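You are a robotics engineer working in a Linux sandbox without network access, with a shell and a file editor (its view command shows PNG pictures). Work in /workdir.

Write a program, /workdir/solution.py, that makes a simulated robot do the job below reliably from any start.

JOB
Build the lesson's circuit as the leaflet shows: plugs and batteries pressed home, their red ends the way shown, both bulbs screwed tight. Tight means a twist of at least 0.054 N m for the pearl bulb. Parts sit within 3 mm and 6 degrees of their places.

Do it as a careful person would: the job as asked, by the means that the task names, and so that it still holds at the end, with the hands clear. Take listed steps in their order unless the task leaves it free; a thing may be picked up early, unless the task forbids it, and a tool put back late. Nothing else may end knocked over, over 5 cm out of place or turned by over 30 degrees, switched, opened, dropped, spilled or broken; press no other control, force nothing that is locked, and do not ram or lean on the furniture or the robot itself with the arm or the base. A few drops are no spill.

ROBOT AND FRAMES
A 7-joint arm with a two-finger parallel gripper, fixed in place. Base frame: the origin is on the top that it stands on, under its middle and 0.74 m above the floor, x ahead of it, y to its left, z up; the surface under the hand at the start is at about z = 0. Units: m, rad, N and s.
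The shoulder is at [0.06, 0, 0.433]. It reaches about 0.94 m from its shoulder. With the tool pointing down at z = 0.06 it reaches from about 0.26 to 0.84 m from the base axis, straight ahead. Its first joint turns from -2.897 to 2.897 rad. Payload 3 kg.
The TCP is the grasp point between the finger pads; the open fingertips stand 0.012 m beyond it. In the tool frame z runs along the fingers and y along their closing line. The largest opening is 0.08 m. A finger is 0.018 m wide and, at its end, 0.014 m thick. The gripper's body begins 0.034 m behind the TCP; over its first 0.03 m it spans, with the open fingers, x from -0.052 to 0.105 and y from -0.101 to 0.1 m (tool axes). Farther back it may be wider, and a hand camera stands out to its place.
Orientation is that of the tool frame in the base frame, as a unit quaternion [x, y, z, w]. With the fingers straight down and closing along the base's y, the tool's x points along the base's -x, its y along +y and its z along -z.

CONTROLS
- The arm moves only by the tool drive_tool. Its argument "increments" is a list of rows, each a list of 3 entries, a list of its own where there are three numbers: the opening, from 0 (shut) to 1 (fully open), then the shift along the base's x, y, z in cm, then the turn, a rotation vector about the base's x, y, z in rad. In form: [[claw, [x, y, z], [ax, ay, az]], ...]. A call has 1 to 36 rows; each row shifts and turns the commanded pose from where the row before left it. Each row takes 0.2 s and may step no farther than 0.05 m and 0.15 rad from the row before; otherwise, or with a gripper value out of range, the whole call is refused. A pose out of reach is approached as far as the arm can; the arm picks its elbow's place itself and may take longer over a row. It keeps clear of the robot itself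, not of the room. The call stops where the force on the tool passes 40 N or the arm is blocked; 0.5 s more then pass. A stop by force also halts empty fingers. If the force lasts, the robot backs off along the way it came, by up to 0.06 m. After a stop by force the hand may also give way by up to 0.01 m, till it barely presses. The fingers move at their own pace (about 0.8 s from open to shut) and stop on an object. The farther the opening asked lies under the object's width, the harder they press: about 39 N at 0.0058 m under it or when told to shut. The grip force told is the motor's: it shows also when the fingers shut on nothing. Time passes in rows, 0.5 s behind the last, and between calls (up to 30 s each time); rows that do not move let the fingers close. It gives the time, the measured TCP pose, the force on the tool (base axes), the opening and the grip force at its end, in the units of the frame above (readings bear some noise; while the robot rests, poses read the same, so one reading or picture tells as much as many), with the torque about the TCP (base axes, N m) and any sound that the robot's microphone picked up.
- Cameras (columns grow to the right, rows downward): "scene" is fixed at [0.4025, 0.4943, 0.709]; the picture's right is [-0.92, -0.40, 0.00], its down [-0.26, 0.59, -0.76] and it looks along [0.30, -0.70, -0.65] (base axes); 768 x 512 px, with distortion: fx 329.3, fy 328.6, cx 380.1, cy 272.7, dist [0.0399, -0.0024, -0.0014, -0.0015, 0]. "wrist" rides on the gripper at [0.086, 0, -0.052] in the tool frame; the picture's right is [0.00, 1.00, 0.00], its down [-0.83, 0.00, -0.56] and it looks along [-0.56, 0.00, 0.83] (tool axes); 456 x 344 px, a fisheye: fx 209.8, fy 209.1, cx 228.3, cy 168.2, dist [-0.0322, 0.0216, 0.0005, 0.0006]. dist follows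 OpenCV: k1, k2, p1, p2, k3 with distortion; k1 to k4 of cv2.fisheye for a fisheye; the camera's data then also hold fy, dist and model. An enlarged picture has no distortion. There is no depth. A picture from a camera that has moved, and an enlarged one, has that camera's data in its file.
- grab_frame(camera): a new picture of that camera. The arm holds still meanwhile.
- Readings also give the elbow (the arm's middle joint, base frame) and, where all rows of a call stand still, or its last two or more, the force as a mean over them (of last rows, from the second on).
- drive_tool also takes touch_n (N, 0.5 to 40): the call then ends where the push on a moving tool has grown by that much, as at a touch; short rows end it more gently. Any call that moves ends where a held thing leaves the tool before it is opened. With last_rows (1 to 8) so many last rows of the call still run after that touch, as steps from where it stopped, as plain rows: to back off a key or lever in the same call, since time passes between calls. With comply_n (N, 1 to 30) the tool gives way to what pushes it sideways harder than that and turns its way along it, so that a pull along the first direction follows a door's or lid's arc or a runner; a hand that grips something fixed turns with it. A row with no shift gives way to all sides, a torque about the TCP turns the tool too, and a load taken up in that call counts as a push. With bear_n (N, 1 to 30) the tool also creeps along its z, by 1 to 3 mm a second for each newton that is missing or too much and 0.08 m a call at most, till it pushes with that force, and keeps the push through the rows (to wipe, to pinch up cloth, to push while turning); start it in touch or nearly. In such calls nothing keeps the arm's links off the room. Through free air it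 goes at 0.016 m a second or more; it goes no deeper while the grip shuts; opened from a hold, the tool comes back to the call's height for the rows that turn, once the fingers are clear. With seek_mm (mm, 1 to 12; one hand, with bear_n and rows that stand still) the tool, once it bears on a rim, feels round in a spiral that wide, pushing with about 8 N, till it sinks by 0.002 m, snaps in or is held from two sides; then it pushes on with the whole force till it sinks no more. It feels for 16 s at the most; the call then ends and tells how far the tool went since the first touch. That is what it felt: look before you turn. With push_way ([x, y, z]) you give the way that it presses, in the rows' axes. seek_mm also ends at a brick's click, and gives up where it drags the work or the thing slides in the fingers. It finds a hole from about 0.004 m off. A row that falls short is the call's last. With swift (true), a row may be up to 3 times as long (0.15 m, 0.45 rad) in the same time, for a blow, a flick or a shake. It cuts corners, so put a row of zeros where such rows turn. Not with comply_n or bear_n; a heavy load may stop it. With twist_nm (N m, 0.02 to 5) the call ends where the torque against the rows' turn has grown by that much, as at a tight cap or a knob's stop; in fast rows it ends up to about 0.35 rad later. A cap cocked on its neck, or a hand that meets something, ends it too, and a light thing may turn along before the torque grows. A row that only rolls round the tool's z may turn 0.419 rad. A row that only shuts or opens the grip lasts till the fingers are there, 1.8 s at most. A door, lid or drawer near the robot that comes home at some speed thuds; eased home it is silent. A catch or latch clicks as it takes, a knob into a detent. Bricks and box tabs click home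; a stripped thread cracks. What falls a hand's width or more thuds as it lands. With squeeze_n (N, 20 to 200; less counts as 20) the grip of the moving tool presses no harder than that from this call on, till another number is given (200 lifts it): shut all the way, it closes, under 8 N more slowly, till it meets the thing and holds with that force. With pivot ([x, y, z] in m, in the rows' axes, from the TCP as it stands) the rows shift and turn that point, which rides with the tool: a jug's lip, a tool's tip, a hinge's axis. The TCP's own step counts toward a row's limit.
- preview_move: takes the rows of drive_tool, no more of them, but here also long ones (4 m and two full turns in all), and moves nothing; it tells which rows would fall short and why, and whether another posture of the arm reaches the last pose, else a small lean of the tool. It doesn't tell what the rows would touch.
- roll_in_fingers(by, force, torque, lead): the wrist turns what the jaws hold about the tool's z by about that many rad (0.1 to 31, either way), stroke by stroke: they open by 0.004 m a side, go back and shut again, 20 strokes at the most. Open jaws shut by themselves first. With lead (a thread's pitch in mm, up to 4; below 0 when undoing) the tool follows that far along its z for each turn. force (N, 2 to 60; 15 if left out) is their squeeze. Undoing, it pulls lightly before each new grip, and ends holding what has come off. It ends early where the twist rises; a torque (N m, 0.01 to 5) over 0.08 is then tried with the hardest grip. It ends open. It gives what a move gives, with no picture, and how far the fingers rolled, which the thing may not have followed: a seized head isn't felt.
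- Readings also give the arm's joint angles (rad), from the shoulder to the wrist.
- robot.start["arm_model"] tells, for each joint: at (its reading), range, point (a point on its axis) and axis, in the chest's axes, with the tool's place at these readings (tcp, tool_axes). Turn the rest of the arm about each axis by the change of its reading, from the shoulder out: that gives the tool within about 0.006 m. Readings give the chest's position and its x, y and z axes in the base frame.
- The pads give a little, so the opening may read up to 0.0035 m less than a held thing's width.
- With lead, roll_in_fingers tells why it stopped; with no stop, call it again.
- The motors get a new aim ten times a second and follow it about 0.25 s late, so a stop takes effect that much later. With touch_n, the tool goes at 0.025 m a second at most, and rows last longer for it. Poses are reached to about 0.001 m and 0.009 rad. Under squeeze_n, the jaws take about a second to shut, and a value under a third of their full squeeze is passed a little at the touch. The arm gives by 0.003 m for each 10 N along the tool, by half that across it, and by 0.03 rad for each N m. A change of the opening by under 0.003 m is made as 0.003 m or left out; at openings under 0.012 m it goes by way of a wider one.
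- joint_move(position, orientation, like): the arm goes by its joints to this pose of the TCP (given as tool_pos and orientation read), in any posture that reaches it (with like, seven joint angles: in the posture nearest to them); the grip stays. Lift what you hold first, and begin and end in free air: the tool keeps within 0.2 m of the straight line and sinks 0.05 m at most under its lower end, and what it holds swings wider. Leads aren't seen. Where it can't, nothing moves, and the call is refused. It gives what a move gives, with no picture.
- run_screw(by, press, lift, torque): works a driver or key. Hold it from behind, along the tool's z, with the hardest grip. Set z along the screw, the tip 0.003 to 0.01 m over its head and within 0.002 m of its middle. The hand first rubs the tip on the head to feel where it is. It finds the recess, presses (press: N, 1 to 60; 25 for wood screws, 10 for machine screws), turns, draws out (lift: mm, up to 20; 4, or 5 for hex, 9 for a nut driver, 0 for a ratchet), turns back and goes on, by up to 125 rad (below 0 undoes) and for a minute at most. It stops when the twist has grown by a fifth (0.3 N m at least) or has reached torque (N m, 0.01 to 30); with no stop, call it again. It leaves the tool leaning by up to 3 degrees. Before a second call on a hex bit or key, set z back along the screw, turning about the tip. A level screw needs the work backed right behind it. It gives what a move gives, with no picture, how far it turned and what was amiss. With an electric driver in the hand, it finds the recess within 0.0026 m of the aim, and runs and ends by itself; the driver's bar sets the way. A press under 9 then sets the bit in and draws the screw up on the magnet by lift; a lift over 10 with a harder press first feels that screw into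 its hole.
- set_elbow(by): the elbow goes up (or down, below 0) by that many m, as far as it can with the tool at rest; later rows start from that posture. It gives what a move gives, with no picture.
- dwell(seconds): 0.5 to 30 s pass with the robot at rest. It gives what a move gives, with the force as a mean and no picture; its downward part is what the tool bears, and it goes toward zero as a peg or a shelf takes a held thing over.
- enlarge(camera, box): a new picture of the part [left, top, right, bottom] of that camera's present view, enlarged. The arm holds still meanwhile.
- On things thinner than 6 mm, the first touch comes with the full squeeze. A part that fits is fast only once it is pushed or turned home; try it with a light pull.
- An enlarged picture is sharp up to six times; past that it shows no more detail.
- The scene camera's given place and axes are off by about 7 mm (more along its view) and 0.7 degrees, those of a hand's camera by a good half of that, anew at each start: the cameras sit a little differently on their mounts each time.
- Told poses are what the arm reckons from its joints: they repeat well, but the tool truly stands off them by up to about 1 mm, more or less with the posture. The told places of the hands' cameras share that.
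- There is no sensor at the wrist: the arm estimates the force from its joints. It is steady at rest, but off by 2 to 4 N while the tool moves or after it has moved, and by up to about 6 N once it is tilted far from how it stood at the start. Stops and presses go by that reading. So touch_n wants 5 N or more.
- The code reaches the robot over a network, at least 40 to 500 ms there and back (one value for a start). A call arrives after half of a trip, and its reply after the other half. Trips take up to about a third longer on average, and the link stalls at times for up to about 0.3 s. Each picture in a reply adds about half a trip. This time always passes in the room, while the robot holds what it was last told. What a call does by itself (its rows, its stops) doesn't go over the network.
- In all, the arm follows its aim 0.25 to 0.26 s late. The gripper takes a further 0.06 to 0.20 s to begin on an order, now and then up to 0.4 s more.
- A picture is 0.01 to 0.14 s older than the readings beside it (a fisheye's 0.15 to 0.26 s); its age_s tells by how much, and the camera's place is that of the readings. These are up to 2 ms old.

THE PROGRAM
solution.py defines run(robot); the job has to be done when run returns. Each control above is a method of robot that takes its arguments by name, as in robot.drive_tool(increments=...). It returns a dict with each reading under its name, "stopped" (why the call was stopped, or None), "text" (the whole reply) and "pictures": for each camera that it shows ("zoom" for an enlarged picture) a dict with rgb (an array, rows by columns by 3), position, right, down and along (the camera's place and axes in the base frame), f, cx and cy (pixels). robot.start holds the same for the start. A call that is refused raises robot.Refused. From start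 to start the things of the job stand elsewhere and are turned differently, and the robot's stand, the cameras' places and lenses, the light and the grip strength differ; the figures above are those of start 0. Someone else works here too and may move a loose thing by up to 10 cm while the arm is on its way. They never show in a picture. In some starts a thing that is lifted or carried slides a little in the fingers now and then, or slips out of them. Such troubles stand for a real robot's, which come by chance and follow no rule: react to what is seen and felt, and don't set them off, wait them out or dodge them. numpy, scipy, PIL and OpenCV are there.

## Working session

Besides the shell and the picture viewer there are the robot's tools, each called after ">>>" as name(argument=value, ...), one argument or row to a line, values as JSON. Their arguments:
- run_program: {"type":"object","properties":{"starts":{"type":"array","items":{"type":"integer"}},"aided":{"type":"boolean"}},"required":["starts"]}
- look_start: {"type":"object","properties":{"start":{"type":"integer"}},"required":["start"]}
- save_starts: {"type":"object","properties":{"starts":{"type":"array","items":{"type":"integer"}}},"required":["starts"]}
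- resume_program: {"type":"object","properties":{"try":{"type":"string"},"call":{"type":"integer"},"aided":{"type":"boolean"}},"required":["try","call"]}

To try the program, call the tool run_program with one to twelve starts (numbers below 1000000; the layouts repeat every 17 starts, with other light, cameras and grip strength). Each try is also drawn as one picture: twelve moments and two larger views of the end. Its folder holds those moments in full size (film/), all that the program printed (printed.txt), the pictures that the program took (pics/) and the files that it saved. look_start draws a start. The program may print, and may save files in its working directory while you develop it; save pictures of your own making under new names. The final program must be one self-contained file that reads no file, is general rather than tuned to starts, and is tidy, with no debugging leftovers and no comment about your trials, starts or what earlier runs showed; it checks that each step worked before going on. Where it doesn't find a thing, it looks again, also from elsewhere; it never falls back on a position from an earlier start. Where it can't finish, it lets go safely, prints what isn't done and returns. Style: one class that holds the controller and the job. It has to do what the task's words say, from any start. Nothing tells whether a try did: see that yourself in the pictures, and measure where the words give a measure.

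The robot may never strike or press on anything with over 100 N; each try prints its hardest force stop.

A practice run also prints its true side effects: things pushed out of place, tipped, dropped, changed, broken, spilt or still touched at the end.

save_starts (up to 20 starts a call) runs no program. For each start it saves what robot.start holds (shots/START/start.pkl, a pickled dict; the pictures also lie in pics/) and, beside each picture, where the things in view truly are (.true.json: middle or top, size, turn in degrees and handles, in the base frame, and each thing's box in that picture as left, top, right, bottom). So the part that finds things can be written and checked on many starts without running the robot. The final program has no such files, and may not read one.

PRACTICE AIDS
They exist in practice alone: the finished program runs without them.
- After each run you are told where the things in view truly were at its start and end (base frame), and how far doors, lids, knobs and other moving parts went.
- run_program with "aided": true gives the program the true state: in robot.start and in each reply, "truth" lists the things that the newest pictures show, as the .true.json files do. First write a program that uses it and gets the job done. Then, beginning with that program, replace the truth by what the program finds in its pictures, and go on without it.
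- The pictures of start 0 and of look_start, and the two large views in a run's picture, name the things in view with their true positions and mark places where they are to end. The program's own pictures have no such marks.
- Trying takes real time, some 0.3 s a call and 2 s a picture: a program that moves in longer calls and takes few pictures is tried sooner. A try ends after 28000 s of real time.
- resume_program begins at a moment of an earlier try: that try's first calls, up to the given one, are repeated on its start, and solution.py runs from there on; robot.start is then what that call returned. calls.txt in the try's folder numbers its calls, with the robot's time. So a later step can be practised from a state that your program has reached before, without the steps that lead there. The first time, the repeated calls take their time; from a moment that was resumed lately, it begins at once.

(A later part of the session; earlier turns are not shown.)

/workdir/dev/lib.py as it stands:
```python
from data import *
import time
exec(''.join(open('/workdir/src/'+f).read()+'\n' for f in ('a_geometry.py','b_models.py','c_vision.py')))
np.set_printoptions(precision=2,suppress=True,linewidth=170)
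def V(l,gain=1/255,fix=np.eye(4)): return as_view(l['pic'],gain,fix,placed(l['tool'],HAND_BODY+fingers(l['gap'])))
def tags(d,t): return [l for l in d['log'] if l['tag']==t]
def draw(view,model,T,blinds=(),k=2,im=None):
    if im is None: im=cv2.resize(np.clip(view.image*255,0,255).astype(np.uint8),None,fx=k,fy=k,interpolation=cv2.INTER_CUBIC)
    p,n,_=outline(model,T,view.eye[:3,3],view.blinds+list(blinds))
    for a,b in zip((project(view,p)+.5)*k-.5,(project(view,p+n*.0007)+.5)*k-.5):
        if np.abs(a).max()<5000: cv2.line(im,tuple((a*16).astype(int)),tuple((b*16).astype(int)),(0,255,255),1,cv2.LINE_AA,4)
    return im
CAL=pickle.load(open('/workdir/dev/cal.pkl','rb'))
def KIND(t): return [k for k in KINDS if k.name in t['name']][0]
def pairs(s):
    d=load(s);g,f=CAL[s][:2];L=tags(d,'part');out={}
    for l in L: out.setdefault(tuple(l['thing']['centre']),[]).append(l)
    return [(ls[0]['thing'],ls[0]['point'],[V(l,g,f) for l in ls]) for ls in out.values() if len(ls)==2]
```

```bash
cd /workdir && cat src/a_geometry.py src/b_models.py
```

```text
"""Builds the lesson circuit: eleven plugs, two bulbs and two batteries, in the leaflet's order."""
import heapq
import itertools
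from contextlib import suppress
from types import SimpleNamespace

import cv2
import numpy as np
from scipy import ndimage
from scipy.spatial.transform import Rotation

# ---------------------------------------------------------------- poses and boxes

X, Y, Z = np.eye(3)
MM = 0.001
DEG = np.pi / 180


def turn(axis, angle=1.0):
    return Rotation.from_rotvec(np.asarray(axis, float) * angle).as_matrix()


def pose(place=(0, 0, 0), axes=None):
    T = np.eye(4)
    T[:3, 3] = place
    if axes is not None:
        T[:3, :3] = axes
    return T


def spun(axis, angle):
    return pose(axes=turn(axis, angle))


def flat(x, y, z, yaw=0.0):
    return pose((x, y, z), turn(Z, yaw))


def inverse(T):
    return pose(-T[:3, :3].T @ T[:3, 3], T[:3, :3].T)


def apply(T, points):
    return np.asarray(points, float) @ T[:3, :3].T + T[:3, 3]


def moved(T, shift):
    return pose(T[:3, 3] + shift, T[:3, :3])


def nudged(T, step):
    """T shifted by step[:3] and turned about its own origin by step[3:], both in base axes."""
    return pose(T[:3, 3] + step[:3], turn(step[3:]) @ T[:3, :3])


def difference(T, start):
    """The step for which nudged(start, step) is T."""
    return np.r_[T[:3, 3] - start[:3, 3], Rotation.from_matrix(T[:3, :3] @ start[:3, :3].T).as_rotvec()]


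def unit(v):
    return v / np.maximum(np.linalg.norm(v, axis=-1, keepdims=True), 1e-12)


def span(x, y, z):
    """A box, as (pose, half sizes), from its extents in mm."""
    limits = np.sort(np.array([x, y, z], float)) * MM
    return pose(limits.mean(1)), (limits[:, 1] - limits[:, 0]) / 2


def placed(T, boxes):
    return [(T @ frame, half) for frame, half in boxes]


def stacked(boxes):
    return np.array([b[0] for b in boxes]), np.array([b[1] for b in boxes])


def point_gaps(points, frames, halves):
    """Signed distance of every point to every box."""
    local = np.einsum('...bi,bij->...bj', points[..., None, :] - frames[:, :3, 3], frames[:, :3, :3])
    out = np.abs(local) - halves
    return np.linalg.norm(np.maximum(out, 0), axis=-1) + np.minimum(out.max(-1), 0)


def pair_gaps(A, a, B, b):
    """Gap between paired boxes along their best separating axis."""
    R = A[:, :3, :3].transpose(0, 2, 1) @ B[:, :3, :3]
    t = np.einsum('nji,nj->ni', A[:, :3, :3], B[:, :3, 3] - A[:, :3, 3])
    M = np.abs(R)
    own = np.abs(t) - a - np.einsum('nij,nj->ni', M, b)
    other = np.abs(np.einsum('nij,ni->nj', R, t)) - b - np.einsum('nij,ni->nj', M, a)
    i, j = [1, 2, 0], [2, 0, 1]
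    cross = (np.abs(t[:, j, None] * R[:, i] - t[:, i, None] * R[:, j])
             - a[:, i, None] * M[:, j] - a[:, j, None] * M[:, i]
             - b[:, None, i] * M[:, :, j] - b[:, None, j] * M[:, :, i])
    length = np.sqrt(np.maximum(1 - R ** 2, 1e-12))
    cross = np.where(length > 0.05, cross / length, -1.0)
    return np.maximum(np.maximum(own.max(1), other.max(1)), cross.max((1, 2)))


def box_gaps(poses, boxes, room, cap=0.03):
    """Gap, up to cap, between the room and each of the boxes when they ride on each of the poses."""
    frames, halves = stacked(boxes)
    frames = np.asarray(poses)[:, None] @ frames
    near = point_gaps(frames[..., :3, 3], *room) - np.linalg.norm(halves, axis=1)[:, None] < cap
    n, k, b = np.nonzero(near)
    gaps = np.full(frames.shape[:2], cap)
    if len(n):
        np.minimum.at(gaps, (n, k), pair_gaps(frames[n, k], halves[k], room[0][b], room[1][b]))
    return gaps


def hidden(points, eye, frames, halves):
    """Which of the points a box hides from the eye."""
    start = np.einsum('bi,bij->bj', eye - frames[:, :3, 3], frames[:, :3, :3])
    way = np.einsum('ni,bij->nbj', points - eye, frames[:, :3, :3])
    way = np.where(np.abs(way) < 1e-9, 1e-9, way)
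    first, second = (-halves - start) / way, (halves - start) / way
    enter, leave = np.minimum(first, second).max(2), np.maximum(first, second).min(2)
    return ((enter < leave) & (enter > 0) & (enter < 0.995)).any(1)


# ---------------------------------------------------------------- the arm and its hand

SHOULDER = np.array([0.06, 0.0, 0.433])
UPPER_ARM, FOREARM, ELBOW_OFFSET = 0.316, 0.384, 0.0825
LINKS = [(0, 0, 0), (0, 0, -90), (0, UPPER_ARM, 90), (ELBOW_OFFSET, 0, 90),
         (-ELBOW_OFFSET, FOREARM, -90), (0, 0, 90), (0.088, 0, 90)]
JOINT_SIGN = np.array([1, 1, 1, -1, 1, -1, 1.0])
JOINT_ZERO = np.array([0, 0, 0, 0, 0, np.pi, np.pi / 4])
JOINT_RANGE = np.array([[-2.8, 2.8], [-1.68, 1.68], [-2.8, 2.8], [0.58, 3.0], [-2.8, 2.8], [-0.53, 2.3], [-3.6, 2.03]])
FLANGE_TO_TOOL = flat(0, 0, 0.207, 135 * DEG)

# Balls that cover the links: link, then middle and radius in mm.
BALLS = np.array([
    (0, 0, 0, -310, 76), (0, 0, 0, -270, 70), (0, 0, 0, -230, 64), (0, 0, 0, -190, 60), (0, 0, 0, -140, 60),
    (0, 0, -30, -80, 60), (0, 0, -72, 0, 60), (1, 0, 0, 72, 60), (1, 0, 0, 0, 60), (1, 0, -80, 30, 60),
    (1, 0, -150, 0, 60), (2, 0, 0, -90, 60), (2, 40, 30, -40, 60), (2, 82, 55, 0, 60), (3, 0, 0, 55, 60),
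    (3, -40, 40, 30, 60), (3, -82, 100, 0, 60), (4, 0, 0, -220, 60), (4, 0, 60, -160, 45), (4, 0, 85, -100, 35),
    (4, 0, 85, -50, 40), (4, 0, 75, 0, 55), (4, 0, 30, 0, 52), (5, 0, 0, 5, 52), (5, 45, 15, 0, 52),
    (5, 88, 35, 0, 48), (5, 88, -10, 0, 46), (6, 0, 0, 70, 47), (6, 42, 42, 80, 38)])
TRUNK, WRIST, SWINGING = slice(0, 12), slice(18, None), slice(10, None)

HAND_BODY = [span((-21, 21), (-101, 101), (-45, -34)), span((-26, 26), (-104, 104), (-60, -45)),
             span((-32, 32), (-104, 104), (-128, -60)), span((-53, -30), (-22, 22), (-86, -44)),
             (pose((0.0935, 0, -0.0675), turn(Y, -34 * DEG)), np.array([15, 18, 13]) * MM),
             (pose((0.055, 0, -0.087), turn(Y, -20 * DEG)), np.array([32, 10, 7]) * MM)]
STAND = [span((-200, 143), (-139, 221), (68, 101)), span((-100, 60), (-96, 96), (100, 240)),
         span((-210, -120), (130, 220), (100, 1000))]
FULL_OPENING = 0.08


def fingers(opening):
    """Boxes of both fingers; the first two are the tips."""
    g = opening / 2 / MM
    return [span((-w, w), (side * (g + inner), side * (g + outer)), z)
            for w, inner, outer, z in ((9, 0, 14.5, (-7, 12)), (10, 4, 21, (-16, -7)), (11, 10, 27, (-34, -16)))
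            for side in (1, -1)]


def link(index, angle):
    a, d, twist = LINKS[index]
    c, s, ct, st = np.cos(angle), np.sin(angle), np.cos(twist * DEG), np.sin(twist * DEG)
    T = np.zeros(np.shape(angle) + (4, 4))
    T[..., 0, 0], T[..., 0, 1], T[..., 0, 3], T[..., 3, 3] = c, -s, a, 1
    T[..., 1, 0], T[..., 1, 1], T[..., 1, 2], T[..., 1, 3] = s * ct, c * ct, -st, -st * d
    T[..., 2, 0], T[..., 2, 1], T[..., 2, 2], T[..., 2, 3] = s * st, c * st, ct, ct * d
    return T


def link_frames(joints):
    """Frames of the seven links and, last, of the tool."""
    angles = np.asarray(joints) * JOINT_SIGN + JOINT_ZERO
    frames = [pose(SHOULDER)]
    for i in range(7):
        frames.append(frames[-1] @ link(i, angles[..., i]))
    return np.stack(frames[1:] + [frames[-1] @ FLANGE_TO_TOOL], -3)


def postures(tool, last=None):
    """All joint angles that give the tool's pose, for a sweep of the last joint."""
    last = (np.linspace(*JOINT_RANGE[6], 110) if last is None else last) + JOINT_ZERO[6]
    sixth = tool @ inverse(FLANGE_TO_TOOL) @ np.linalg.inv(link(6, last))
    back = np.einsum('nji,nj->ni', sixth[:, :3, :3], SHOULDER - sixth[:, :3, 3])
    upper, fore = np.hypot(UPPER_ARM, ELBOW_OFFSET), np.hypot(FOREARM, ELBOW_OFFSET)
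    with np.errstate(invalid='ignore', divide='ignore'):
        elbow = (np.arccos((upper ** 2 + fore ** 2 - (back ** 2).sum(1)) / (2 * upper * fore))
                 + np.arctan2(UPPER_ARM, ELBOW_OFFSET) + np.arctan2(FOREARM, ELBOW_OFFSET) - 2 * np.pi)
        across = ELBOW_OFFSET * (1 - np.cos(elbow)) - UPPER_ARM * np.sin(elbow)
        along = ELBOW_OFFSET * np.sin(elbow) - UPPER_ARM * np.cos(elbow) - FOREARM
        roll = np.arcsin(back[:, 2] / across)
    good = np.tile(np.nonzero(np.isfinite(roll))[0], 2)
    roll = np.where(np.arange(len(good)) < len(good) // 2, roll[good], np.pi - roll[good])
    pitch = np.arctan2(along[good], across[good] * np.cos(roll)) - np.arctan2(back[good, 1], back[good, 0])
    lower = link(3, elbow[good]) @ link(4, roll) @ link(5, pitch)
    R = sixth[good, :3, :3] @ lower[:, :3, :3].transpose(0, 2, 1)
    angles = np.vstack([np.column_stack([np.arctan2(s * R[:, 1, 2], s * R[:, 0, 2]),
                                         s * np.arccos(np.clip(R[:, 2, 2], -1, 1)),
                                         np.arctan2(s * R[:, 2, 1], -s * R[:, 2, 0]),
                                         elbow[good], roll, pitch, last[good]]) for s in (1, -1)])
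    middle = JOINT_RANGE.mean(1)
    joints = ((angles - JOINT_ZERO) * JOINT_SIGN - middle + np.pi) % (2 * np.pi) - np.pi + middle
    return joints[((joints >= JOINT_RANGE[:, 0]) & (joints <= JOINT_RANGE[:, 1])).all(1)]


def nearest_posture(tool, joints):
    """The posture for the tool's pose that is closest to the given one, or None."""
    sweep = np.r_[np.linspace(-0.1, 0.1, 81), np.linspace(-1, 1, 100)]
    found = postures(tool, joints[6] + sweep)
    return found[np.argmin(((found - joints) ** 2).sum(1))] if len(found) else None


def strain(joints):
    """Grows near the joints' limits and with an awkward elbow or wrist."""
    room = np.minimum(joints - JOINT_RANGE[:, 0], JOINT_RANGE[:, 1] - joints)
    return 1.5 * np.exp(-room / 0.1).sum(-1) + 0.3 * joints[..., 2] ** 2 + 0.1 * joints[..., 4] ** 2


def arm_gaps(joints, room):
    """Least gap of the links to the room, and of wrist and hand to the arm's own trunk."""
    frames = link_frames(joints)
    own = frames[:, BALLS[:, 0]]
    middles = np.einsum('nkij,kj->nki', own[..., :3, :3], BALLS[:, 1:4] * MM) + own[..., :3, 3]
    radii = BALLS[:, 4] * MM
    to_room = (point_gaps(middles[:, SWINGING], *room).min(2) - radii[SWINGING]).min(1)
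    apart = np.linalg.norm(middles[:, WRIST, None] - middles[:, None, TRUNK], axis=-1)
    to_wrist = (apart - radii[WRIST, None] - radii[TRUNK]).min((1, 2))
    trunk = np.einsum('nki,nij->nkj', middles[:, TRUNK] - frames[:, 7, None, :3, 3], frames[:, 7, :3, :3])
    to_hand = (point_gaps(trunk, *stacked(HAND_BODY)).min(2) - radii[TRUNK]).min(1)
    return np.minimum(to_room, np.minimum(to_wrist, to_hand))


# ---------------------------------------------------------------- what the things look like (sizes in mm)

# A paint: its place in the chroma plane, how far it may fade or deepen, and its range of log brightness.
PAINTS = {name: np.array(values, np.float32) for name, values in dict(
    blue=(-0.33, -0.072, 0.45, 1.2, -0.5, 1.0), navy=(-0.18, -0.025, 0.5, 1.15, -1.0, 0.05),
    green=(-0.06, 0.24, 0.35, 1.3, -0.8, 1.0), yellow=(0.34, 0.1, 0.55, 1.25, -0.6, 1.0),
    orange=(0.44, -0.04, 0.58, 1.25, -0.5, 1.0), red=(0.38, -0.2, 0.35, 1.8, -0.8, 1.0),
    wood=(0.15, 0.005, 0.65, 1.6, -0.6, 1.0), brass=(0.2, 0.07, 0.4, 1.6, -0.3, 1.0),
    black=(-0.03, -0.01, -1.5, 1.2, -2.2, -0.15), grey=(-0.04, -0.005, -0.5, 1.2, -0.35, 0.55),
    white=(-0.02, 0.0, -1.5, 1.2, 0.3, 1.3), steel=(-0.03, 0.0, -2.0, 2.0, -0.4, 1.3),
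    hole=(0.1, 0.0, 0.0, 2.0, -2.2, -0.3)).items()}


def block(paint, half, bevel, middle=(0, 0, 0)):
    """A convex solid: a box with rounded edges."""
    corner = unit(np.array([c for c in itertools.product(range(4), repeat=3) if sum(c) == 3], float))
    signs = np.array(list(itertools.product((-1, 1), repeat=3)))
    points = (signs[:, None] * (np.subtract(half, bevel) + bevel * corner)).reshape(-1, 3) + middle
    core = (pose(np.multiply(middle, MM)), (np.array(half) - 0.4 * bevel - 0.1) * MM)
    return SimpleNamespace(points=points * MM, paint=PAINTS[paint], core=core)


def lathe(paint, profile, frame=np.eye(4)):
    """A convex solid turned about z from (radius, height) pairs."""
    angles = np.linspace(0, 2 * np.pi, 20, endpoint=False)
    points = np.array([(r * np.cos(a), r * np.sin(a), z) for r, z in profile for a in angles]) * MM
    radius = max(r for r, _ in profile)
    heights = [z for r, z in profile if r > 0.7 * radius]
    side = (-0.62 * radius, 0.62 * radius)
    core = placed(frame, [span(side, side, (min(heights) + 0.2, max(heights) - 0.2))])[0]
    return SimpleNamespace(points=apply(frame, points), paint=PAINTS[paint], core=core)


def bounds(solid):
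    return span(*np.c_[solid.points.min(0), solid.points.max(0)] / MM)


def along(ring, spacing):
    """Evenly spaced points on a closed polygon, and the polygon's direction at each."""
    sides = np.roll(ring, -1, 0) - ring
    ends = np.cumsum(np.linalg.norm(sides[:, :2], axis=1))
    count = max(4, int(ends[-1] / spacing))
    places = (np.arange(count) + 0.5) * ends[-1] / count
    k = np.searchsorted(ends, places)
    share = (ends[k] - places) / np.linalg.norm(sides[k, :2], axis=1)
    return ring[k] + (1 - share[:, None]) * sides[k], sides[k]


def mark(paint, corners, height, spacing=2.0, frame=np.eye(4)):
    """The border of a flat printed shape, as rows of point, direction, facing and paint."""
    points, ways = along(np.c_[corners, np.full(len(corners), height)], spacing)
    rest = np.tile(np.r_[frame[:3, 2], paint], (len(points), 1))
    return np.c_[apply(frame, points * MM), unit(ways) @ frame[:3, :3].T, rest]


def oblong(x, y):
    (left, right), (low, high) = sorted(x), sorted(y)
    return np.array([(left, low), (right, low), (right, high), (left, high)], float)


def disc(x, y, radius):
    angles = np.linspace(0, 2 * np.pi, 48, endpoint=False)
    return np.c_[x + radius * np.cos(angles), y + radius * np.sin(angles)]


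def shape(solids, marks=(), spacing=2 * MM):
    return SimpleNamespace(solids=solids, marks=np.vstack([np.zeros((0, 15)), *marks]), spacing=spacing,
                           cores=[solid.core for solid in solids])


PANEL_TOP, RACK_TOP = 26 * MM, 22 * MM
PIN_OFFSET = 19
ROWS, COLUMNS = (87, 29, -29, -87), (-88, 0, 88)
SOCKETS = [(-108, ROWS[0]), (108, ROWS[0])] + [(x, y) for y in ROWS[1:] for x in COLUMNS]
HOLDERS = [(-34, ROWS[0]), (34, ROWS[0])]
RINGS = np.array([(x + side * PIN_OFFSET, y) for x, y in SOCKETS for side in (-1, 1)])


def panel_model():
    marks = [mark(PAINTS['brass'], disc(x, y, 5), 26.5) for x, y in RINGS]
    holders = [block(paint, half, 0.5, (x + shift, y, 26 + half[2])) for x, y in HOLDERS for paint, shift, half in (
        ('red', -28.25, (2, 8, 8)), ('black', -19, (3, 10, 7)), ('black', 19, (3, 10, 7)), ('black', 28.25, (2, 8, 8)))]
    slab = block('white', (160, 120, 13), 0.5, (0, 0, 13))
    return SimpleNamespace(shape=shape([slab, *holders], marks, 6 * MM), top=PANEL_TOP, sockets=[], bulb_holes=[],
                           boxes=[bounds(solid) for solid in (slab, *holders)])


def rack_model(sockets, bulb_holes=(), cradles=()):
    marks = [mark(PAINTS['hole'], disc(x + side * PIN_OFFSET, y, 2.8), 22, 1.2) for x, y in sockets for side in (-1, 1)]
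    marks += [mark(PAINTS['hole'], disc(x, y, 5), 22, 1.5) for x, y in bulb_holes]
    posts = [span((x + side * 16, x + side * 23), (y - 13, y + 13), (22, 28)) for x, y in cradles for side in (-1, 1)]
    slab = block('wood', (100, 130, 11), 0.5, (0, 0, 11))
    return SimpleNamespace(shape=shape([slab], marks, 6 * MM), top=RACK_TOP, sockets=sockets, bulb_holes=bulb_holes,
                           boxes=[bounds(slab), *posts])


PANEL = panel_model()
RACKS = [rack_model([(x, y) for x in (-46, 46) for y in (-95, -31.7, 31.7, 95)]),
         rack_model([(-46, -95), (-46, -31.7), (-46, 31.7)], [(46, -95), (46, -31.7)], [(46, 31.7), (0, 95)])]

# The leaflet, from the middle of its foot; the walls and the lab stand, from the panel.
LEAFLET_WIDTH, LEAFLET_LEAN = 424, spun(X, -30 * DEG)
LEAFLET_BOXES = placed(LEAFLET_LEAN, [span((-217, 217), (-1, 40), (0, 310))])
SURROUNDINGS = [span((-2000, 2000), (340, 1000), (0, 2000)), span((760, 1000), (-2000, 2000), (0, 2000)),
                span((570, 760), (190, 340), (0, 600))]


def grips(width, closing, approach, angles, seats, cost=0.0, middle=(0, 0, 0)):
    """Tool poses in a thing's frame. A seat is where the gripped middle sits between the pads, x and z, and a cost."""
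    tools, costs = [], []
    for angle, side, (x, z, extra) in itertools.product(angles, (1, -1), seats):
        ahead = turn(closing, angle * DEG) @ approach
        axes = np.column_stack([np.cross(side * closing, ahead), side * closing, ahead])
        tools.append(pose(np.multiply(middle, MM), axes) @ pose((-x * MM, 0, -z * MM)))
        costs.append(cost + extra)
    return SimpleNamespace(width=width * MM, tools=np.array(tools), costs=np.array(costs))


PLUG_SEATS = [(0, 6, 0.0), (0, 9.5, 0.15), (0, 13, 0.8)]
BY_ENDS = grips(54, X, -Z, range(-180, 180, 5), PLUG_SEATS)
OFF_CENTRE = grips(54, X, -Z, (-100, -90, -80, 80, 90, 100), [(x, 6, abs(x) / 4) for x in (-7, -4, 4, 7)])
BY_SIDES = grips(22, Y, -Z, range(-50, 51, 10), PLUG_SEATS[:2], 0.3)
BY_FACES = [grips(20, Z, side * Y, range(-40, 41, 20), PLUG_SEATS[:2], 0.3) for side in (1, -1)]
BY_CORNERS = [grips(20, Z, side * Y, (-25, -12, 0, 12, 25), [(0, 9, 0.0)], 2.0, (x, -7.5 * side, 0))
              for side in (1, -1) for x in (-20.5, 20.5)]
ON_TOP = grips(17, X, -Z, range(-20, 21, 5), [(0, 23, 0.0)])


def plug(name, paint, ink, lines, knob=(), red_end=False):
    """A plug in its own frame: x along it, away from a red end, and z from the pins to its top."""
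    body = block(paint, (27, 11, 10), 2)
    pins = [lathe('steel', [(0.8, -25), (2, -23), (2, -10)], pose((x * MM, 0, 0))) for x in (-PIN_OFFSET, PIN_OFFSET)]
    blurred_ink = np.r_[PAINTS[paint][:2], -0.5, 1.2, ink]
    marks = [mark(blurred_ink, oblong(x, y), 10.4) for x, y in lines]
    rough = [body]
    if red_end:
        marks.append(mark(PAINTS['red'], oblong((-25, -14), (-9, 9)), 10.4))
        marks += [mark(PAINTS['red'], oblong((-27, -16.5), (-7.5, 7.5)), 11, frame=spun(X, a * DEG)) for a in (-90, 90)]
        rough.append(block('red', (5.5, 11, 10), 2, (-21.5, 0, 0)))
    ends = [np.eye(4), spun(Z, np.pi)]
    return SimpleNamespace(
        name=name, paint=PAINTS[paint], shape=shape([body, *pins, *knob], marks), rough=shape(rough, spacing=3 * MM),
        boxes=[bounds(solid) for solid in (body, *knob, *pins)],
        attitudes=[turn(Z, yaw * DEG) @ turn(Y, pitch * DEG) @ turn(X, roll * DEG)
                   for yaw in range(0, 360 if red_end else 180, 10) for pitch in (0, -25, 25) for roll in (0, 45)],
        rests=[(Y, 0, 11), (-Y, 0, 11), (Z, 0, 10), (-Z, 0, 10)],
        twins=[end @ spun(X, k * np.pi / 2) for end in ends[:1 + red_end] for k in range(4)],
        alike=ends[:2 - red_end], grips=[BY_ENDS, OFF_CENTRE, BY_SIDES] + BY_CORNERS + ([] if knob else BY_FACES),
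        fastening=ON_TOP, squeeze=200, home=36 * MM, entry=7 * MM, rim=15 * MM)


DARK, LIGHT = (-2.2, 0.3), (0.1, 1.3)
LEADS = [((-23, -10), (-0.8, 0.8)), ((10, 23), (-0.8, 0.8))]
LINE = [((-23, 23), (-0.8, 0.8))]
FRAME = [((-10, 10), (3.8, 5)), ((-10, 10), (-5, -3.8)), ((-10, -8.8), (-5, 5)), ((8.8, 10), (-5, 5))]
BULB_SOCKET = [lathe('steel', [(7.5, 10), (7.5, 20)])]
BUTTON = [lathe('steel', [(8, 10), (8, 13.5)]), lathe('black', [(6.3, 13.5), (6.3, 18), (5.3, 19)])]
DOME = [lathe('green', [(5, 10), (5, 15), (4.4, 17.6), (2.6, 19.4), (0, 20)])]
LINK = plug('link', 'black', LIGHT, LINE)
FUSE = plug('fuse', 'orange', DARK, LINE + FRAME)
RESISTOR = plug('resistor', 'blue', LIGHT, LEADS + FRAME)
SWITCH = plug('push switch', 'red', LIGHT, LEADS, BUTTON)
DIODE = plug('diode', 'green', LIGHT, LEADS[1:], DOME, red_end=True)
BUZZER = plug('buzzer', 'grey', DARK, LEADS[1:], [lathe('black', [(8.5, 10), (8.5, 16.3), (7.8, 17.2)])], red_end=True)
WHITE_LAMP = plug('white lamp', 'white', DARK, LEADS, BULB_SOCKET)
YELLOW_LAMP = plug('yellow lamp', 'yellow', DARK, LEADS, BULB_SOCKET)


def battery():
    """A battery along x, its red end toward -x."""
    frame = spun(Y, np.pi / 2)
    cell = shape([lathe('red', [(7, -24), (7, -11)], frame), lathe('navy', [(7, -11), (7, 25)], frame)])
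    return SimpleNamespace(
        name='battery', paint=PAINTS['navy'], shape=cell, rough=cell, boxes=[span((-25, 25), (-6.5, 6.5), (-6.5, 6.5))],
        attitudes=[turn(Z, yaw * DEG) for yaw in range(0, 360, 10)], rests=[(X, 90, 7.2)], twins=[np.eye(4)],
        alike=[spun(X, angle * DEG) for angle in range(0, 360, 4)], squeeze=200,
        grips=[grips(14, Y, -Z, [0], [(0, 6, 0.0), (0, 8.5, 0.5)]),
               grips(14, Y, -Z, [-30, -20, -10, 10, 20, 30], [(0, 8.5, 0.0)], 2.0)],
        fastening=grips(0, X, -Z, range(-20, 21, 5), [(0, 20, 0.0)]), home=37 * MM, entry=None, rim=12 * MM)


def bulb():
    """A bulb about the middle of its glass, its thread toward -z."""
    glass = lathe('white', [(8.4 * np.sin(a), 8.6 * np.cos(a)) for a in np.arange(0, 120, 18) * DEG] + [(5.3, -10.5)])
    whole = shape([glass, lathe('steel', [(4.7, -10.5), (4.7, -17.8), (2.5, -19.3)])], spacing=MM)
    families = [grips(16.8, X, -Z, range(0, 125, 5), [(0, 3.8, 0.0), (0, 8.5, 0.3), (5, 8.3, 0.6), (-5, 8.3, 0.6)])]
    down, points = turn(X, 79 * DEG) @ -Z, np.vstack([solid.points for solid in whole.solids]) / MM
    seats = [(x, 7.5, x * x / 8) for x in range(-6, 7, 2)]
    for slant in range(-60, 61, 10):
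        closing = turn(down, slant * DEG) @ np.cross(down, X)
        ends = points[[np.argmin(points @ closing), np.argmax(points @ closing)]]
        families.append(grips(round(np.ptp(ends @ closing)), closing, down, (-12, 0, 12), seats,
                              2.0 + (slant / 35) ** 2, ends.mean(0)))
    return SimpleNamespace(
        name='bulb', paint=PAINTS['white'], shape=whole, rough=whole,
        boxes=[span((-7.5, 7.5), (-7.5, 7.5), (-8, 8)), span((-4.5, 4.5), (-4.5, 4.5), (-19, -8))],
        attitudes=[np.eye(3)] + [turn(Z, yaw * DEG) @ turn(Y, 79 * DEG) for yaw in range(0, 360, 20)],
        rests=[(Z, 79, 8.3), (Z, 0, 10.3)], twins=[np.eye(4)],
        alike=[spun(Z, angle * DEG) for angle in range(0, 360, 10)], squeeze=25,
        grips=families, fastening=grips(16.8, X, -Z, [0], [(0, 3.8, 0.0)]), home=66.4 * MM, entry=4.3 * MM, rim=9 * MM)


BATTERY, BULB = battery(), bulb()
KINDS = [SWITCH, FUSE, LINK, WHITE_LAMP, YELLOW_LAMP, RESISTOR, DIODE, BUZZER, BULB, BATTERY]

# The leaflet's steps, each from left to right. Every red end points left.
LESSON = [[(SWITCH, SOCKETS[0]), (FUSE, SOCKETS[1])],
          [(LINK, SOCKETS[2]), (WHITE_LAMP, SOCKETS[3]), (YELLOW_LAMP, SOCKETS[4])],
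          [(RESISTOR, SOCKETS[5]), (DIODE, SOCKETS[6]), (LINK, SOCKETS[7])],
          [(RESISTOR, SOCKETS[8]), (BUZZER, SOCKETS[9]), (LINK, SOCKETS[10])],
          [(BULB, SOCKETS[3]), (BULB, SOCKETS[4])],
          [(BATTERY, HOLDERS[0]), (BATTERY, HOLDERS[1])]]
```

```bash
cd /workdir && ls runs | tail -15 && cat stage/trace.py && cat dev/logs.py && cat mk.sh
```

```text
015_start16
016_start0
016_start1
017_start0
017_start1
017_start10
017_start11
017_start2
017_start3
017_start4
017_start5
017_start6
017_start7
017_start8
017_start9


# ======== practice tracing
import pickle, time, traceback
np.set_printoptions(precision=1, suppress=True, linewidth=200)
LOG = []
STOP_AFTER = None
_fit = fit
LAST = {}


def fit(model, T, views, *a, **k):
    found = _fit(model, T, views, *a, **k)
    LAST.update(model=model, start=T, found=found)
    return found


_likeliest, LEADS_SEEN = likeliest, []


def likeliest(*a):
    LEADS_SEEN.append(_likeliest(*a))
    return LEADS_SEEN[-1]


def tl(T):
    return '%s%d' % ('^' if T[2, 0] > 0 else 'v', np.degrees(np.arccos(min(1, -T[2, 2]))))


class Traced(CircuitBuilder):
    calls = 0
    clock = 0
    seen, fresh, recent = {}, [], None

    def say(self, *a):
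        print('[%d %.0fs]' % (self.calls, self.clock), *a)

    def call(self, control, **arguments):
        self.calls += 1
        try:
            reply = super().call(control, **arguments)
        except Setback as e:
            self.say('   refused', e)
            raise
        self.clock = reply.get('clock', self.clock)
        self.last = reply
        if control == 'enlarge':
            pic = dict(reply['pictures']['zoom'])
            pic['rgb'] = cv2.imencode('.jpg', pic['rgb'], [cv2.IMWRITE_JPEG_QUALITY, 97])[1]
            import sys
            self.watch(reply.get('truth'))
            LOG.append(dict(n=self.calls, pic=pic, tool=self.tool, gap=self.gap, gain=self.gain, fix=self.fix, by=sys._getframe(2).f_code.co_name,
                            held=self.held and self.held.kind.name, in_hand=self.in_hand, truth=reply.get('truth'),
                            boards=[b.pose for b in self.boards], leaflet=self.leaflet, parts=[(p.kind.name, p.pose.copy()) for p in self.parts if p is not self.held]))
        elif control == 'roll_in_fingers' or reply.get('stopped') or reply.get('heard') or 'short' in reply.get('text', ''):
            self.say('     ', control, 'z %.1f' % (self.tool[2, 3] * 1000), 'F', np.array(reply['force']), 'gap %.1f' % (self.gap * 1000), str(reply.get('stopped'))[:60], reply.get('heard') or '', reply.get('fingers rolled', ''))
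        return reply

    def result(self, name):
        T = LAST['found'][0]
        LOG[-1]['fit'] = T
        self.say('  ', name, 'agree %.2f n %d' % (agreement(LAST['found']), len(LAST['found'][1])), 'moved', difference(T, LAST['start']) * 1000)

    def inspect(self, point):
        part = super().inspect(point)
        self.say('inspect', apply(inverse(self.panel.pose), point)[:2] * 1000, [(p.kind.name, (p.pose[:3, 3] * 1000).round(1).tolist(), p.pose[2, :3].round(2).tolist(), round(float(p.conviction), 1)) for p in [part] if p], 'lead %.2f' % max([s for s, q in LEADS_SEEN[-30:] if q is point] + [0]))
        return part

    def chart(self, zone, view):
        self.say('chart', apply(inverse(self.panel.pose), zone[:3, 3])[:2] * 1000)
        return super().chart(zone, view)

    def standing_at(self, place, views):
        part = super().standing_at(place, views)
        self.say('   standing', place.kind.name, part and '%.1f' % ((part.pose[2, 3] - part.kind.home) * 1000), 'agree %.2f' % agreement(LAST['found']))
        return part

    def refind(self, board):
        r = super().refind(board)
        self.say('   refind', r, 'agree %.2f' % agreement(LAST['found']))
        return r

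    def watch(self, truth):
        for t in truth or ():
            c = np.array(t['centre'])
            if t['name'] in self.seen and np.linalg.norm(c - self.tool[:3, 3]) > 0.04 and min(np.linalg.norm(c - o) for o in self.seen[t['name']]) > 0.004:
                if not (self.recent and self.recent in t['name'] and any(np.linalg.norm(c - p.pose[:3, 3]) < 0.014 for p in self.parts)):
                    self.say('!! truth', t['name'], t['centre'], 'tilt', t['tilt'], 'yaw', t['yaw'])
            self.fresh.append((t['name'], c))
        for n, c in self.fresh:
            self.seen.setdefault(n, []).append(c)
        self.fresh = []
        self.recent = self.held.kind.name if self.held else self.recent

    def confirm(self, part):
        try:
            super().confirm(part)
        finally:
            self.result('confirm')

    def sight_held(self):
        before = self.in_hand
        super().sight_held()
        LOG[-1]['fit'] = self.tool @ self.in_hand
        self.say('   held agree %.2f' % agreement(LAST['found']), 'gap %.1f' % (self.gap * 1000), 'change', difference(self.in_hand, before) * 1000)

    def sight_board(self, board, point):
        try:
            return super().sight_board(board, point)
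        finally:
            self.result('board')

    def pick(self, part, link):
        self.say('PICK', part.kind.name, 'w%.0f' % (link.width * 1000), tl(link.tool), 'at', link.tool[:3, 3] * 1000, 'arm %.1f' % link.way.cost, 'slide' if len(link.way.up) > 2 else '')
        super().pick(part, link)

    def put(self, link, place):
        self.say('PUT', link.spot.role, tl(link.tool), 'at', link.tool[:3, 3] * 1000, 'arm %.1f' % link.way.cost)
        super().put(link, place)

    def lower(self, height):
        left = super().lower(height)
        self.say('   lower left %.1f' % (left * 1000), 'F', np.array(self.last['force']))
        return left

    def push_home(self, height):
        super().push_home(height)
        self.say('   push', 'snap' in self.heard, 'above home %.1f' % ((self.tool[2, 3] - height) * 1000))

    def press(self, part):
        self.say('PRESS', part.kind.name)
        super().press(part)

    def screw(self, part):
        self.say('SCREW')
        super().screw(part)


def run(robot):
    b = Traced(robot)
    b.watch(robot.start.get('truth'))
    import builtins
    lines = []
    b.say = lambda *a: lines.append(' '.join(['[%d %.0fs]' % (b.calls, b.clock), *map(str, a)]))
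    globals()['print'] = lambda *a: (lines.append(' '.join(map(str, a))), builtins.print(*a))
    try:
        b.build()
    except Exception:
        print(traceback.format_exc()[-1200:])
    pickle.dump(LOG, open('log.pkl', 'wb'))
    print('END calls', b.calls, 'pics', len(LOG), 'clock %.0f' % b.clock, 'cpu %.0f' % time.process_time(), 'open', len(b.open_places()))
    open('trace.txt', 'w').write('\n'.join(lines) + '\n')
from lib import *
import sys
def LOAD(run,s):
    L=pickle.load(open(f'/workdir/runs/{run:03d}_start{s}/log.pkl','rb'))
    for l in L: l['pic']['rgb']=cv2.imdecode(l['pic']['rgb'],1)
    return L
def VV(l): return V(l,l['gain'],l['fix'])
KN={k.name:k for k in KINDS}
def show(l,k=1,kind=None):
    v=VV(l); im=cv2.resize(np.clip(v.image*255,0,255).astype(np.uint8),None,fx=k,fy=k,interpolation=cv2.INTER_CUBIC)
    if 'fit' in l:
        T=l['fit']
        if l['by']=='sight_held': m=KN[l['held']].shape
        elif l['by']=='sight_board':
            i=np.argmin([np.linalg.norm(b[:3,3]-T[:3,3]) for b in l['boards']]); m=PANEL.shape if i==0 else RACKS[i-1].shape
        else: m=KN[min(l['parts'],key=lambda p:np.linalg.norm(p[1][:3,3]-T[:3,3]))[0]].shape
        im=draw(v,m,T,k=k,im=im)
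    cv2.putText(im,'%d %s'%(l['n'],l['by']),(5,22),0,0.7,(255,0,255),2)
    return im
if __name__=='__main__':
    L=LOAD(int(sys.argv[1]),int(sys.argv[2])); ns=[int(a) for a in sys.argv[3:]]
    ls=[min(L,key=lambda l:abs(l['n']-n)) for n in ns]
    sheet([show(l) for l in ls],'a.png',min(len(ls),3),520 if len(ls)>2 else None)
#!/bin/bash
cd /workdir
python - "$1" <<'P'
import os,sys
parts=[open('src/'+f).read().rstrip('\n')+'\n' for f in sorted(os.listdir('src')) if f.endswith('.py')]
s=parts[0]+''.join(('\n' if p.startswith(' ') else '\n\n')+p for p in parts[1:])
if sys.argv[1]!='final': s+=open('stage/trace.py').read()
open('solution.py','w').write(s);compile(s,'solution.py','exec');print(s.count('\n'),'lines')
P
```

```bash
cd /workdir && cat runs/017_start2/printed.txt | head -50; grep -n "refus\|did not get" runs/017_start2/trace.txt | head -20
```

```text
Trying again: the fuse did not snap in.
Trying again: the fuse did not snap in.
Trying again: the fuse did not snap in.
Trying again: the fuse did not snap in.
Trying again: the fuse did not snap in.
Trying again: the fuse did not snap in.
Trying again: the fuse did not snap in.
Trying again: the fuse did not snap in.
Trying again: the fuse did not snap in.
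Trying again: the fuse did not snap in.
Trying again: the fuse did not snap in.
Trying again: the fuse did not snap in.
Trying again: joint_move was refused: it found no way there; nothing moved.
Trying again: joint_move was refused: it found no way there; nothing moved.
Trying again: joint_move was refused: it found no way there; nothing moved.
Trying again: joint_move was refused: it found no way there; nothing moved.
Trying again: joint_move was refused: it found no way there; nothing moved.
Trying again: joint_move was refused: it found no way there; nothing moved.
Trying again: joint_move was refused: it found no way there; nothing moved.
Trying again: joint_move was refused: it found no way there; nothing moved.
Trying again: joint_move was refused: it found no way there; nothing moved.
Trying again: joint_move was refused: it found no way there; nothing moved.
Trying again: joint_move was refused: it found no way there; nothing moved.
Trying again: joint_move was refused: it found no way there; nothing moved.
Trying again: joint_move was refused: it found no way there; nothing moved.
Trying again: joint_move was refused: it found no way there; nothing moved.
Trying again: joint_move was refused: it found no way there; nothing moved.
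Trying again: joint_move was refused: it found no way there; nothing moved.
Trying again: joint_move was refused: it found no way there; nothing moved.
Giving up: joint_move was refused: it found no way there; nothing moved.
Not done: the yellow lamp of step 2.
Not done: the resistor of step 3.
Not done: the diode of step 3.
Not done: the link of step 3.
Not done: the resistor of step 4.
Not done: the buzzer of step 4.
Not done: the link of step 4.
Not done: the bulb of step 5.
Not done: the bulb of step 5.
Not done: the battery of step 6.
Not done: the battery of step 6.
END calls 753 pics 126 clock 1087 cpu 188 open 11
157:[640 1011s]    refused joint_move was refused: it found no way there; nothing moved
158:[642 1013s]    refused joint_move was refused: it found no way there; nothing moved
159:[644 1014s]    refused joint_move was refused: it found no way there; nothing moved
160:[646 1016s]    refused joint_move was refused: it found no way there; nothing moved
161:Trying again: joint_move was refused: it found no way there; nothing moved.
163:[648 1019s]    refused joint_move was refused: it found no way there; nothing moved
164:[650 1020s]    refused joint_move was refused: it found no way there; nothing moved
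165:[652 1021s]    refused joint_move was refused: it found no way there; nothing moved
166:[654 1022s]    refused joint_move was refused: it found no way there; nothing moved
167:[656 1023s]    refused joint_move was refused: it found no way there; nothing moved
168:Trying again: joint_move was refused: it found no way there; nothing moved.
170:[658 1027s]    refused joint_move was refused: it found no way there; nothing moved
171:[659 1027s]    refused joint_move was refused: it found no way there; nothing moved
172:[661 1028s]    refused joint_move was refused: it found no way there; nothing moved
173:[662 1028s]    refused joint_move was refused: it found no way there; nothing moved
174:[663 1028s]    refused joint_move was refused: it found no way there; nothing moved
175:Trying again: joint_move was refused: it found no way there; nothing moved.
177:[665 1031s]    refused joint_move was refused: it found no way there; nothing moved
178:[666 1031s]    refused joint_move was refused: it found no way there; nothing moved
179:[667 1031s]    refused joint_move was refused: it found no way there; nothing moved
```

```bash
cd /workdir && sed -n 18,75p runs/017_start2/trace.txt; echo ......; sed -n 140,172p runs/017_start2/trace.txt; ls runs/017_start2; sed -n 632,650p runs/017_start2/calls.txt | cut -c1-330
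```

```text
[170 313s] inspect [346.  14.] [('battery', [299.2, -87.3, 28.8], [-0.0, 0.0, 1.0], 3.0)] lead 1.18
[177 326s] inspect [ 80. 130.] [] lead 1.15
[183 339s] inspect [130. 130.] [('link', [422.8, 137.3, 24.4], [-0.01, 1.0, 0.07], 1.8)] lead 1.14
[191 355s] inspect [412. -50.] [('bulb', [229.6, -155.5, 8.3], [-0.98, -0.06, 0.19], 5.6)] lead 1.14
[200 374s] inspect [-82. 132.] [] lead 1.08
[208 390s] inspect [410.  26.] [('bulb', [312.7, -154.5, 8.1], [-0.98, 0.07, 0.19], 4.7)] lead 1.08
[208 390s] PICK push switch w54 ^0 at [299.2 493.   44.5] arm 0.2 
[214 404s]    confirm agree 0.73 n 154 moved [ 0.2 -0.2 -0.1 -0.6 -2.   0.3]
[216 408s]    lower left -0.5 F [-0.2  0.6  0.5]
[220 413s]    held agree 0.81 gap 53.0 change [-0.7 -0.8  0.6 -3.   6.7 -0.7]
[220 413s] PUT entry v0 at [380.3 364.4  56.3] arm 0.0
[224 418s]    held agree 0.85 gap 53.0 change [ 0.2 -0.1  0.1 -0.8 -0.7 -0.9]
[225 418s]    board agree 0.81 n 198 moved [ 0.1 -0.2 -0.4 -0.4  0.6  1.1]
[228 422s]       drive_tool z 58.2 F [-0.5  0.8  0.4] gap 53.0 stopped in row 3: the force on the tool changed by as much a  
[228 422s]    lower left 2.3 F [-0.5  0.8  0.4]
[230 424s] PRESS push switch
[234 428s]    confirm agree 0.87 n 148 moved [ 0.3  0.2  0.4 -0.4 -3.5 -0.7]
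[239 436s]       drive_tool z 57.8 F [-1.3  3.2 -0.9] gap 23.8 stopped in row 2: the force on the tool passed its limit at  snap 
[240 437s]    push True above home -1.2
[241 439s] PICK fuse w54 ^0 at [235.3 585.1  44.5] arm 0.0 
[245 444s]    confirm agree 0.89 n 191 moved [-0.1 -0.3 -0.1 -0.1 -3.7  1.2]
[247 449s]    lower left -0.3 F [-0.8  1.6  1.5]
[251 454s]    held agree 0.86 gap 53.0 change [-0.7 -1.   0.3 -1.4  8.2 -2. ]
[251 454s] PUT entry v0 at [377.1 148.5  56.2] arm 0.3
[256 460s]    held agree 0.90 gap 53.0 change [ 0.4 -0.  -0.4  0.7 -5.2  0.5]
[257 460s]    board agree 0.83 n 205 moved [ 0.1  0.  -0.2  0.3  0.2 -1. ]
[259 464s]       drive_tool z 57.7 F [-0.4  1.2  1.5] gap 53.0 stopped in row 4: the force on the tool changed by as much a  
[259 464s]    lower left 2.1 F [-0.4  1.2  1.5]
[261 467s] PRESS fuse
[265 470s]    confirm agree 0.91 n 191 moved [ 0.2  0.3 -0.4  1.1 -2.3  0. ]
[272 481s]       drive_tool z 63.7 F [-0.1  1.1  1.2] gap 24.0 stopped in row 2: the force on the tool passed its limit at   
[273 482s]    push False above home 4.9
Trying again: the fuse did not snap in.
[277 487s]    refind False agree 0.72
[284 497s]    standing fuse 4.9 agree 0.86
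[284 497s] PRESS fuse
[289 506s]    confirm agree 0.91 n 191 moved [ 0.5  0.1 -0.4  0.7  3.2  3.5]
[296 516s]       drive_tool z 63.0 F [1.1 1.7 2.8] gap 24.0 stopped in row 2: the force on the tool passed its limit at   
[297 517s]    push False above home 4.1
Trying again: the fuse did not snap in.
[301 522s]    refind False agree 0.72
[308 531s]    standing fuse 4.3 agree 0.87
[308 531s] PRESS fuse
[312 537s]    confirm agree 0.91 n 191 moved [ 0.6  0.2 -0.4  0.7  1.  -2. ]
[319 547s]       drive_tool z 62.6 F [0.  1.9 3. ] gap 24.4 stopped in row 2: the force on the tool passed its limit at   
[320 548s]    push False above home 3.7
Trying again: the fuse did not snap in.
[324 553s]    refind False agree 0.73
[331 562s]    standing fuse 3.7 agree 0.84
[331 562s] PRESS fuse
[336 569s]    confirm agree 0.91 n 191 moved [ 0.4  0.  -0.1  1.5  2.   1.3]
[344 580s]    push False above home 3.9
Trying again: the fuse did not snap in.
[348 585s]    refind False agree 0.75
[355 595s]    standing fuse 3.3 agree 0.86
[355 595s] PRESS fuse
[360 602s]    confirm agree 0.91 n 191 moved [ 0.5  0.2  0.1  1.1  1.8 -2.3]
[366 612s]       drive_tool z 62.0 F [0.4 1.  3.9] gap 24.2 stopped in row 2: the force on the tool passed its limit at   
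......
[583 916s] PUT patch v25 at [194.1 606.5  49.6] arm 0.2
[589 933s]    lower left 0.6 F [1.2 0.9 1.3]
[594 939s] !! truth white lamp plug [0.179, 0.588, 0.033] tilt 90 yaw -135.0
[598 944s] inspect [-329.9 -120.1] [('white lamp', [176.6, 589.2, 32.7], [-0.0, -1.0, -0.0], 6.5)] lead 0.00
[598 944s] PICK white lamp w54 v40 at [172.3 593.5  40. ] arm 0.9 
[604 959s]    confirm agree 0.75 n 136 moved [-0.3 -0.3 -0.2  1.9  1.3  2. ]
[606 962s]    lower left 0.5 F [-2.3  1.9  0.1]
[610 967s]    held agree 0.87 gap 53.2 change [-0.2 -0.8  0.5  0.2 -2.7 -1.5]
[610 967s] PUT entry ^50 at [313.7 256.1  49.7] arm 1.2
[619 980s]    held agree 0.67 gap 53.2 change [ -1.6   0.1   1.4  -2.7 -21.7   2.4]
[620 980s]    board agree 0.84 n 160 moved [-0.2 -0.  -0.6  0.1  0.1 -0.1]
[623 984s]    lower left 1.5 F [1.1 1.6 4.3]
[625 987s] PRESS white lamp
[631 994s]    confirm agree 0.83 n 132 moved [ 0.9 -0.6  0.3  1.1  7.1 -6. ]
[634 1001s]       drive_tool z 59.1 F [-4.9  2.   9.8] gap 24.4 None snap 
[635 1002s]    push True above home 0.1
[636 1004s] PICK yellow lamp w54 v30 at [178.7   4.8  43.4] arm 4.3 
[640 1011s]    refused joint_move was refused: it found no way there; nothing moved
[642 1013s]    refused joint_move was refused: it found no way there; nothing moved
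[644 1014s]    refused joint_move was refused: it found no way there; nothing moved
[646 1016s]    refused joint_move was refused: it found no way there; nothing moved
Trying again: joint_move was refused: it found no way there; nothing moved.
[646 1016s] PICK yellow lamp w54 v30 at [178.7   4.8  43.4] arm 4.1 
[648 1019s]    refused joint_move was refused: it found no way there; nothing moved
[650 1020s]    refused joint_move was refused: it found no way there; nothing moved
[652 1021s]    refused joint_move was refused: it found no way there; nothing moved
[654 1022s]    refused joint_move was refused: it found no way there; nothing moved
[656 1023s]    refused joint_move was refused: it found no way there; nothing moved
Trying again: joint_move was refused: it found no way there; nothing moved.
[656 1023s] PICK yellow lamp w54 v30 at [178.7   4.8  43.4] arm 4.1 
[658 1027s]    refused joint_move was refused: it found no way there; nothing moved
[659 1027s]    refused joint_move was refused: it found no way there; nothing moved
[661 1028s]    refused joint_move was refused: it found no way there; nothing moved
calls.txt
film
film.png
log.pkl
pics
printed.txt
solution.py
trace.txt
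632 996.2 s drive_tool
633 999.8 s drive_tool
634 1000.7 s drive_tool
635 1001.6 s drive_tool
636 1003.5 s drive_tool
637 1006.6 s drive_tool
638 1008.3 s joint_move
639 1010.9 s joint_move
640 1012.8 s joint_move
641 1014.4 s joint_move
642 1015.7 s joint_move
643 1019.0 s drive_tool
644 1020.1 s joint_move
645 1021.3 s joint_move
646 1022.4 s joint_move
647 1023.4 s joint_move
648 1026.6 s drive_tool
649 1027.8 s joint_move
650 1031.4 s drive_tool
```

```bash
cd /workdir && cat > dev/t30.py <<'E'
import re,sys,glob
run=sys.argv[1]
for s in range(17):
    f=f'/workdir/runs/{run}_start{s}/trace.txt'
    try: L=open(f).read().split('\n')
    except: continue
    out=[];cur=None;last=None
    for l in L:
        m=re.match(r'\[(\d+) ',l); n=int(m.group(1)) if m else None
        if ' PICK ' in l: name=l.split('PICK ')[1].split(' w')[0]; mode='H'
        if ' PRESS ' in l: name=l.split('PRESS ')[1]; mode='P'
        if 'confirm' in l or 'lower left' in l: n0=n; stop=''
        if 'its limit' in l: stop='!'
        if ' push ' in l and 'above' in l:
            ok='True' in l; h=float(l.split()[-1])
            out.append(f"{name[:6]}:{mode}{n-n0}{stop}{'+' if ok else '-%.1f'%h}")
    print(s,' '.join(out))
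E
python dev/t30.py 017
```

```text
0 push s:H4+ fuse:H3+ link:H3+ white :H3+ yellow:H3+ resist:P4+ diode:H3+ link:H3+ resist:P4+ buzzer:H3+ link:P6!-5.6 link:P6!-4.8 link:P6!-4.2 link:P6!-3.6 link:P4+ batter:H2+ batter:H2+
1 push s:P5+ fuse:P5+ link:H3+ white :H3+ yellow:H3+ resist:H4+ diode:H3+ link:H3+ resist:H3+ buzzer:H3+ link:P4+ batter:H2+ batter:H2+
2 push s:P6!+ fuse:P8!-4.9 fuse:P8!-4.1 fuse:P8!-3.7 fuse:P8-3.9 fuse:P7!-3.1 fuse:P7-3.2 fuse:P7-2.8 fuse:P7-2.6 fuse:P7-2.6 fuse:P7-2.0 fuse:P8-1.5 fuse:P7-1.4 fuse:P7-0.8 link:H4!+ white :P4+
3 push s:H3+ fuse:H3+ link:P4+ white :P6!-5.9 white :P6!-5.6 white :P6!-4.8 white :P7!-4.8 white :P7!-4.4 white :P7!-4.4 white :P7!-3.9 white :P7!-3.9 white :P6!-4.0 white :P7-4.1 white :P7!-3.9 white :P8!-4.0 white :P7!-4.0 white :P7!-3.9 white :P7!-3.7 white :P8!-3.5 white :P7!-3.7 white :P7!-3.6 white :P7!-3.4 white :P6!+ yellow:H3+ resist:H4+ diode:H3+ link:H3+ resist:H3+ buzzer:H3+ link:P5!-6.6 link:P7!-4.1 link:P4+ batter:H2+ batter:H2+
4 push s:H3+ fuse:H3+ link:H3+ white :P5+ yellow:H3+ resist:H3+ diode:H3+ link:H3+ resist:P6!-4.6 resist:P7!-4.2 resist:P7!-4.1 resist:P7!-3.9 resist:P7!-3.7 resist:P7!-3.7 resist:P7!-3.1 resist:P5+ buzzer:H3+ link:P4+ batter:H2+ batter:H2+
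5 push s:P5+ fuse:P5+ link:H3+ white :H3+ yellow:H3+ resist:P3+ diode:H3+ link:H3+ resist:H3+ buzzer:H3+ link:P4+ batter:H2+ batter:H2+
6 push s:H4+ fuse:H3+ link:H3+ white :H3+ yellow:H3+ resist:H3+ diode:H3+ link:H3+ resist:P4!+ buzzer:H3+ link:P4+
7 push s:H4+ fuse:H3+ link:H3+ white :P7!-5.8 white :P7!-5.5 white :P6!-4.8 white :P7!-4.6 white :P8!-4.2 white :P7!-4.2 white :P7!-4.2 white :P8!-3.8 white :P7!-3.9 white :P7!-3.8 white :P7!-3.8 white :P7!-3.7 white :P7!-3.7 white :P6!-3.6 white :P7!-3.4 white :P7!-3.0 white :P5+ yellow:H3+ resist:H4+ diode:H3+ link:H3+ resist:H3+ buzzer:H3+ link:P4+ batter:H2+ batter:H2+
8 push s:H4+ fuse:H3+ link:H4+ white :H3+ yellow:H6!-3.5 yellow:P7!-4.0 yellow:P7!-3.7 yellow:P8!-3.4 yellow:P7!-3.2 yellow:P5+ resist:H4+ diode:H3+ link:P4+ resist:H3+ buzzer:H3+ link:P4+ batter:H2+ batter:H5+
9 push s:P5+ fuse:P6!-5.3 fuse:P7!-5.1 fuse:P7!-4.5 fuse:P8!-4.6 fuse:P7!-4.1 fuse:P7!-3.7 fuse:P7!-3.8 fuse:P7-4.0 fuse:P7!-3.5 fuse:P8!-3.5 fuse:P7-3.7 fuse:P7!-3.5 fuse:P7-4.1 fuse:P7-3.8 fuse:P5+ link:H3+ white :H3+
10 push s:H3+ fuse:H3+ link:P4+ white :H3+ yellow:P4!+ resist:H3+ diode:H3+ link:H3+ resist:H3+ buzzer:P5!-6.0 buzzer:P5+
11 push s:P5+ fuse:P4+ link:H3+ white :H3+ yellow:H3+ resist:H4+ diode:H3+ link:H4+ resist:H3+ buzzer:H3+ link:P4+ batter:H2+ batter:H2+
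```

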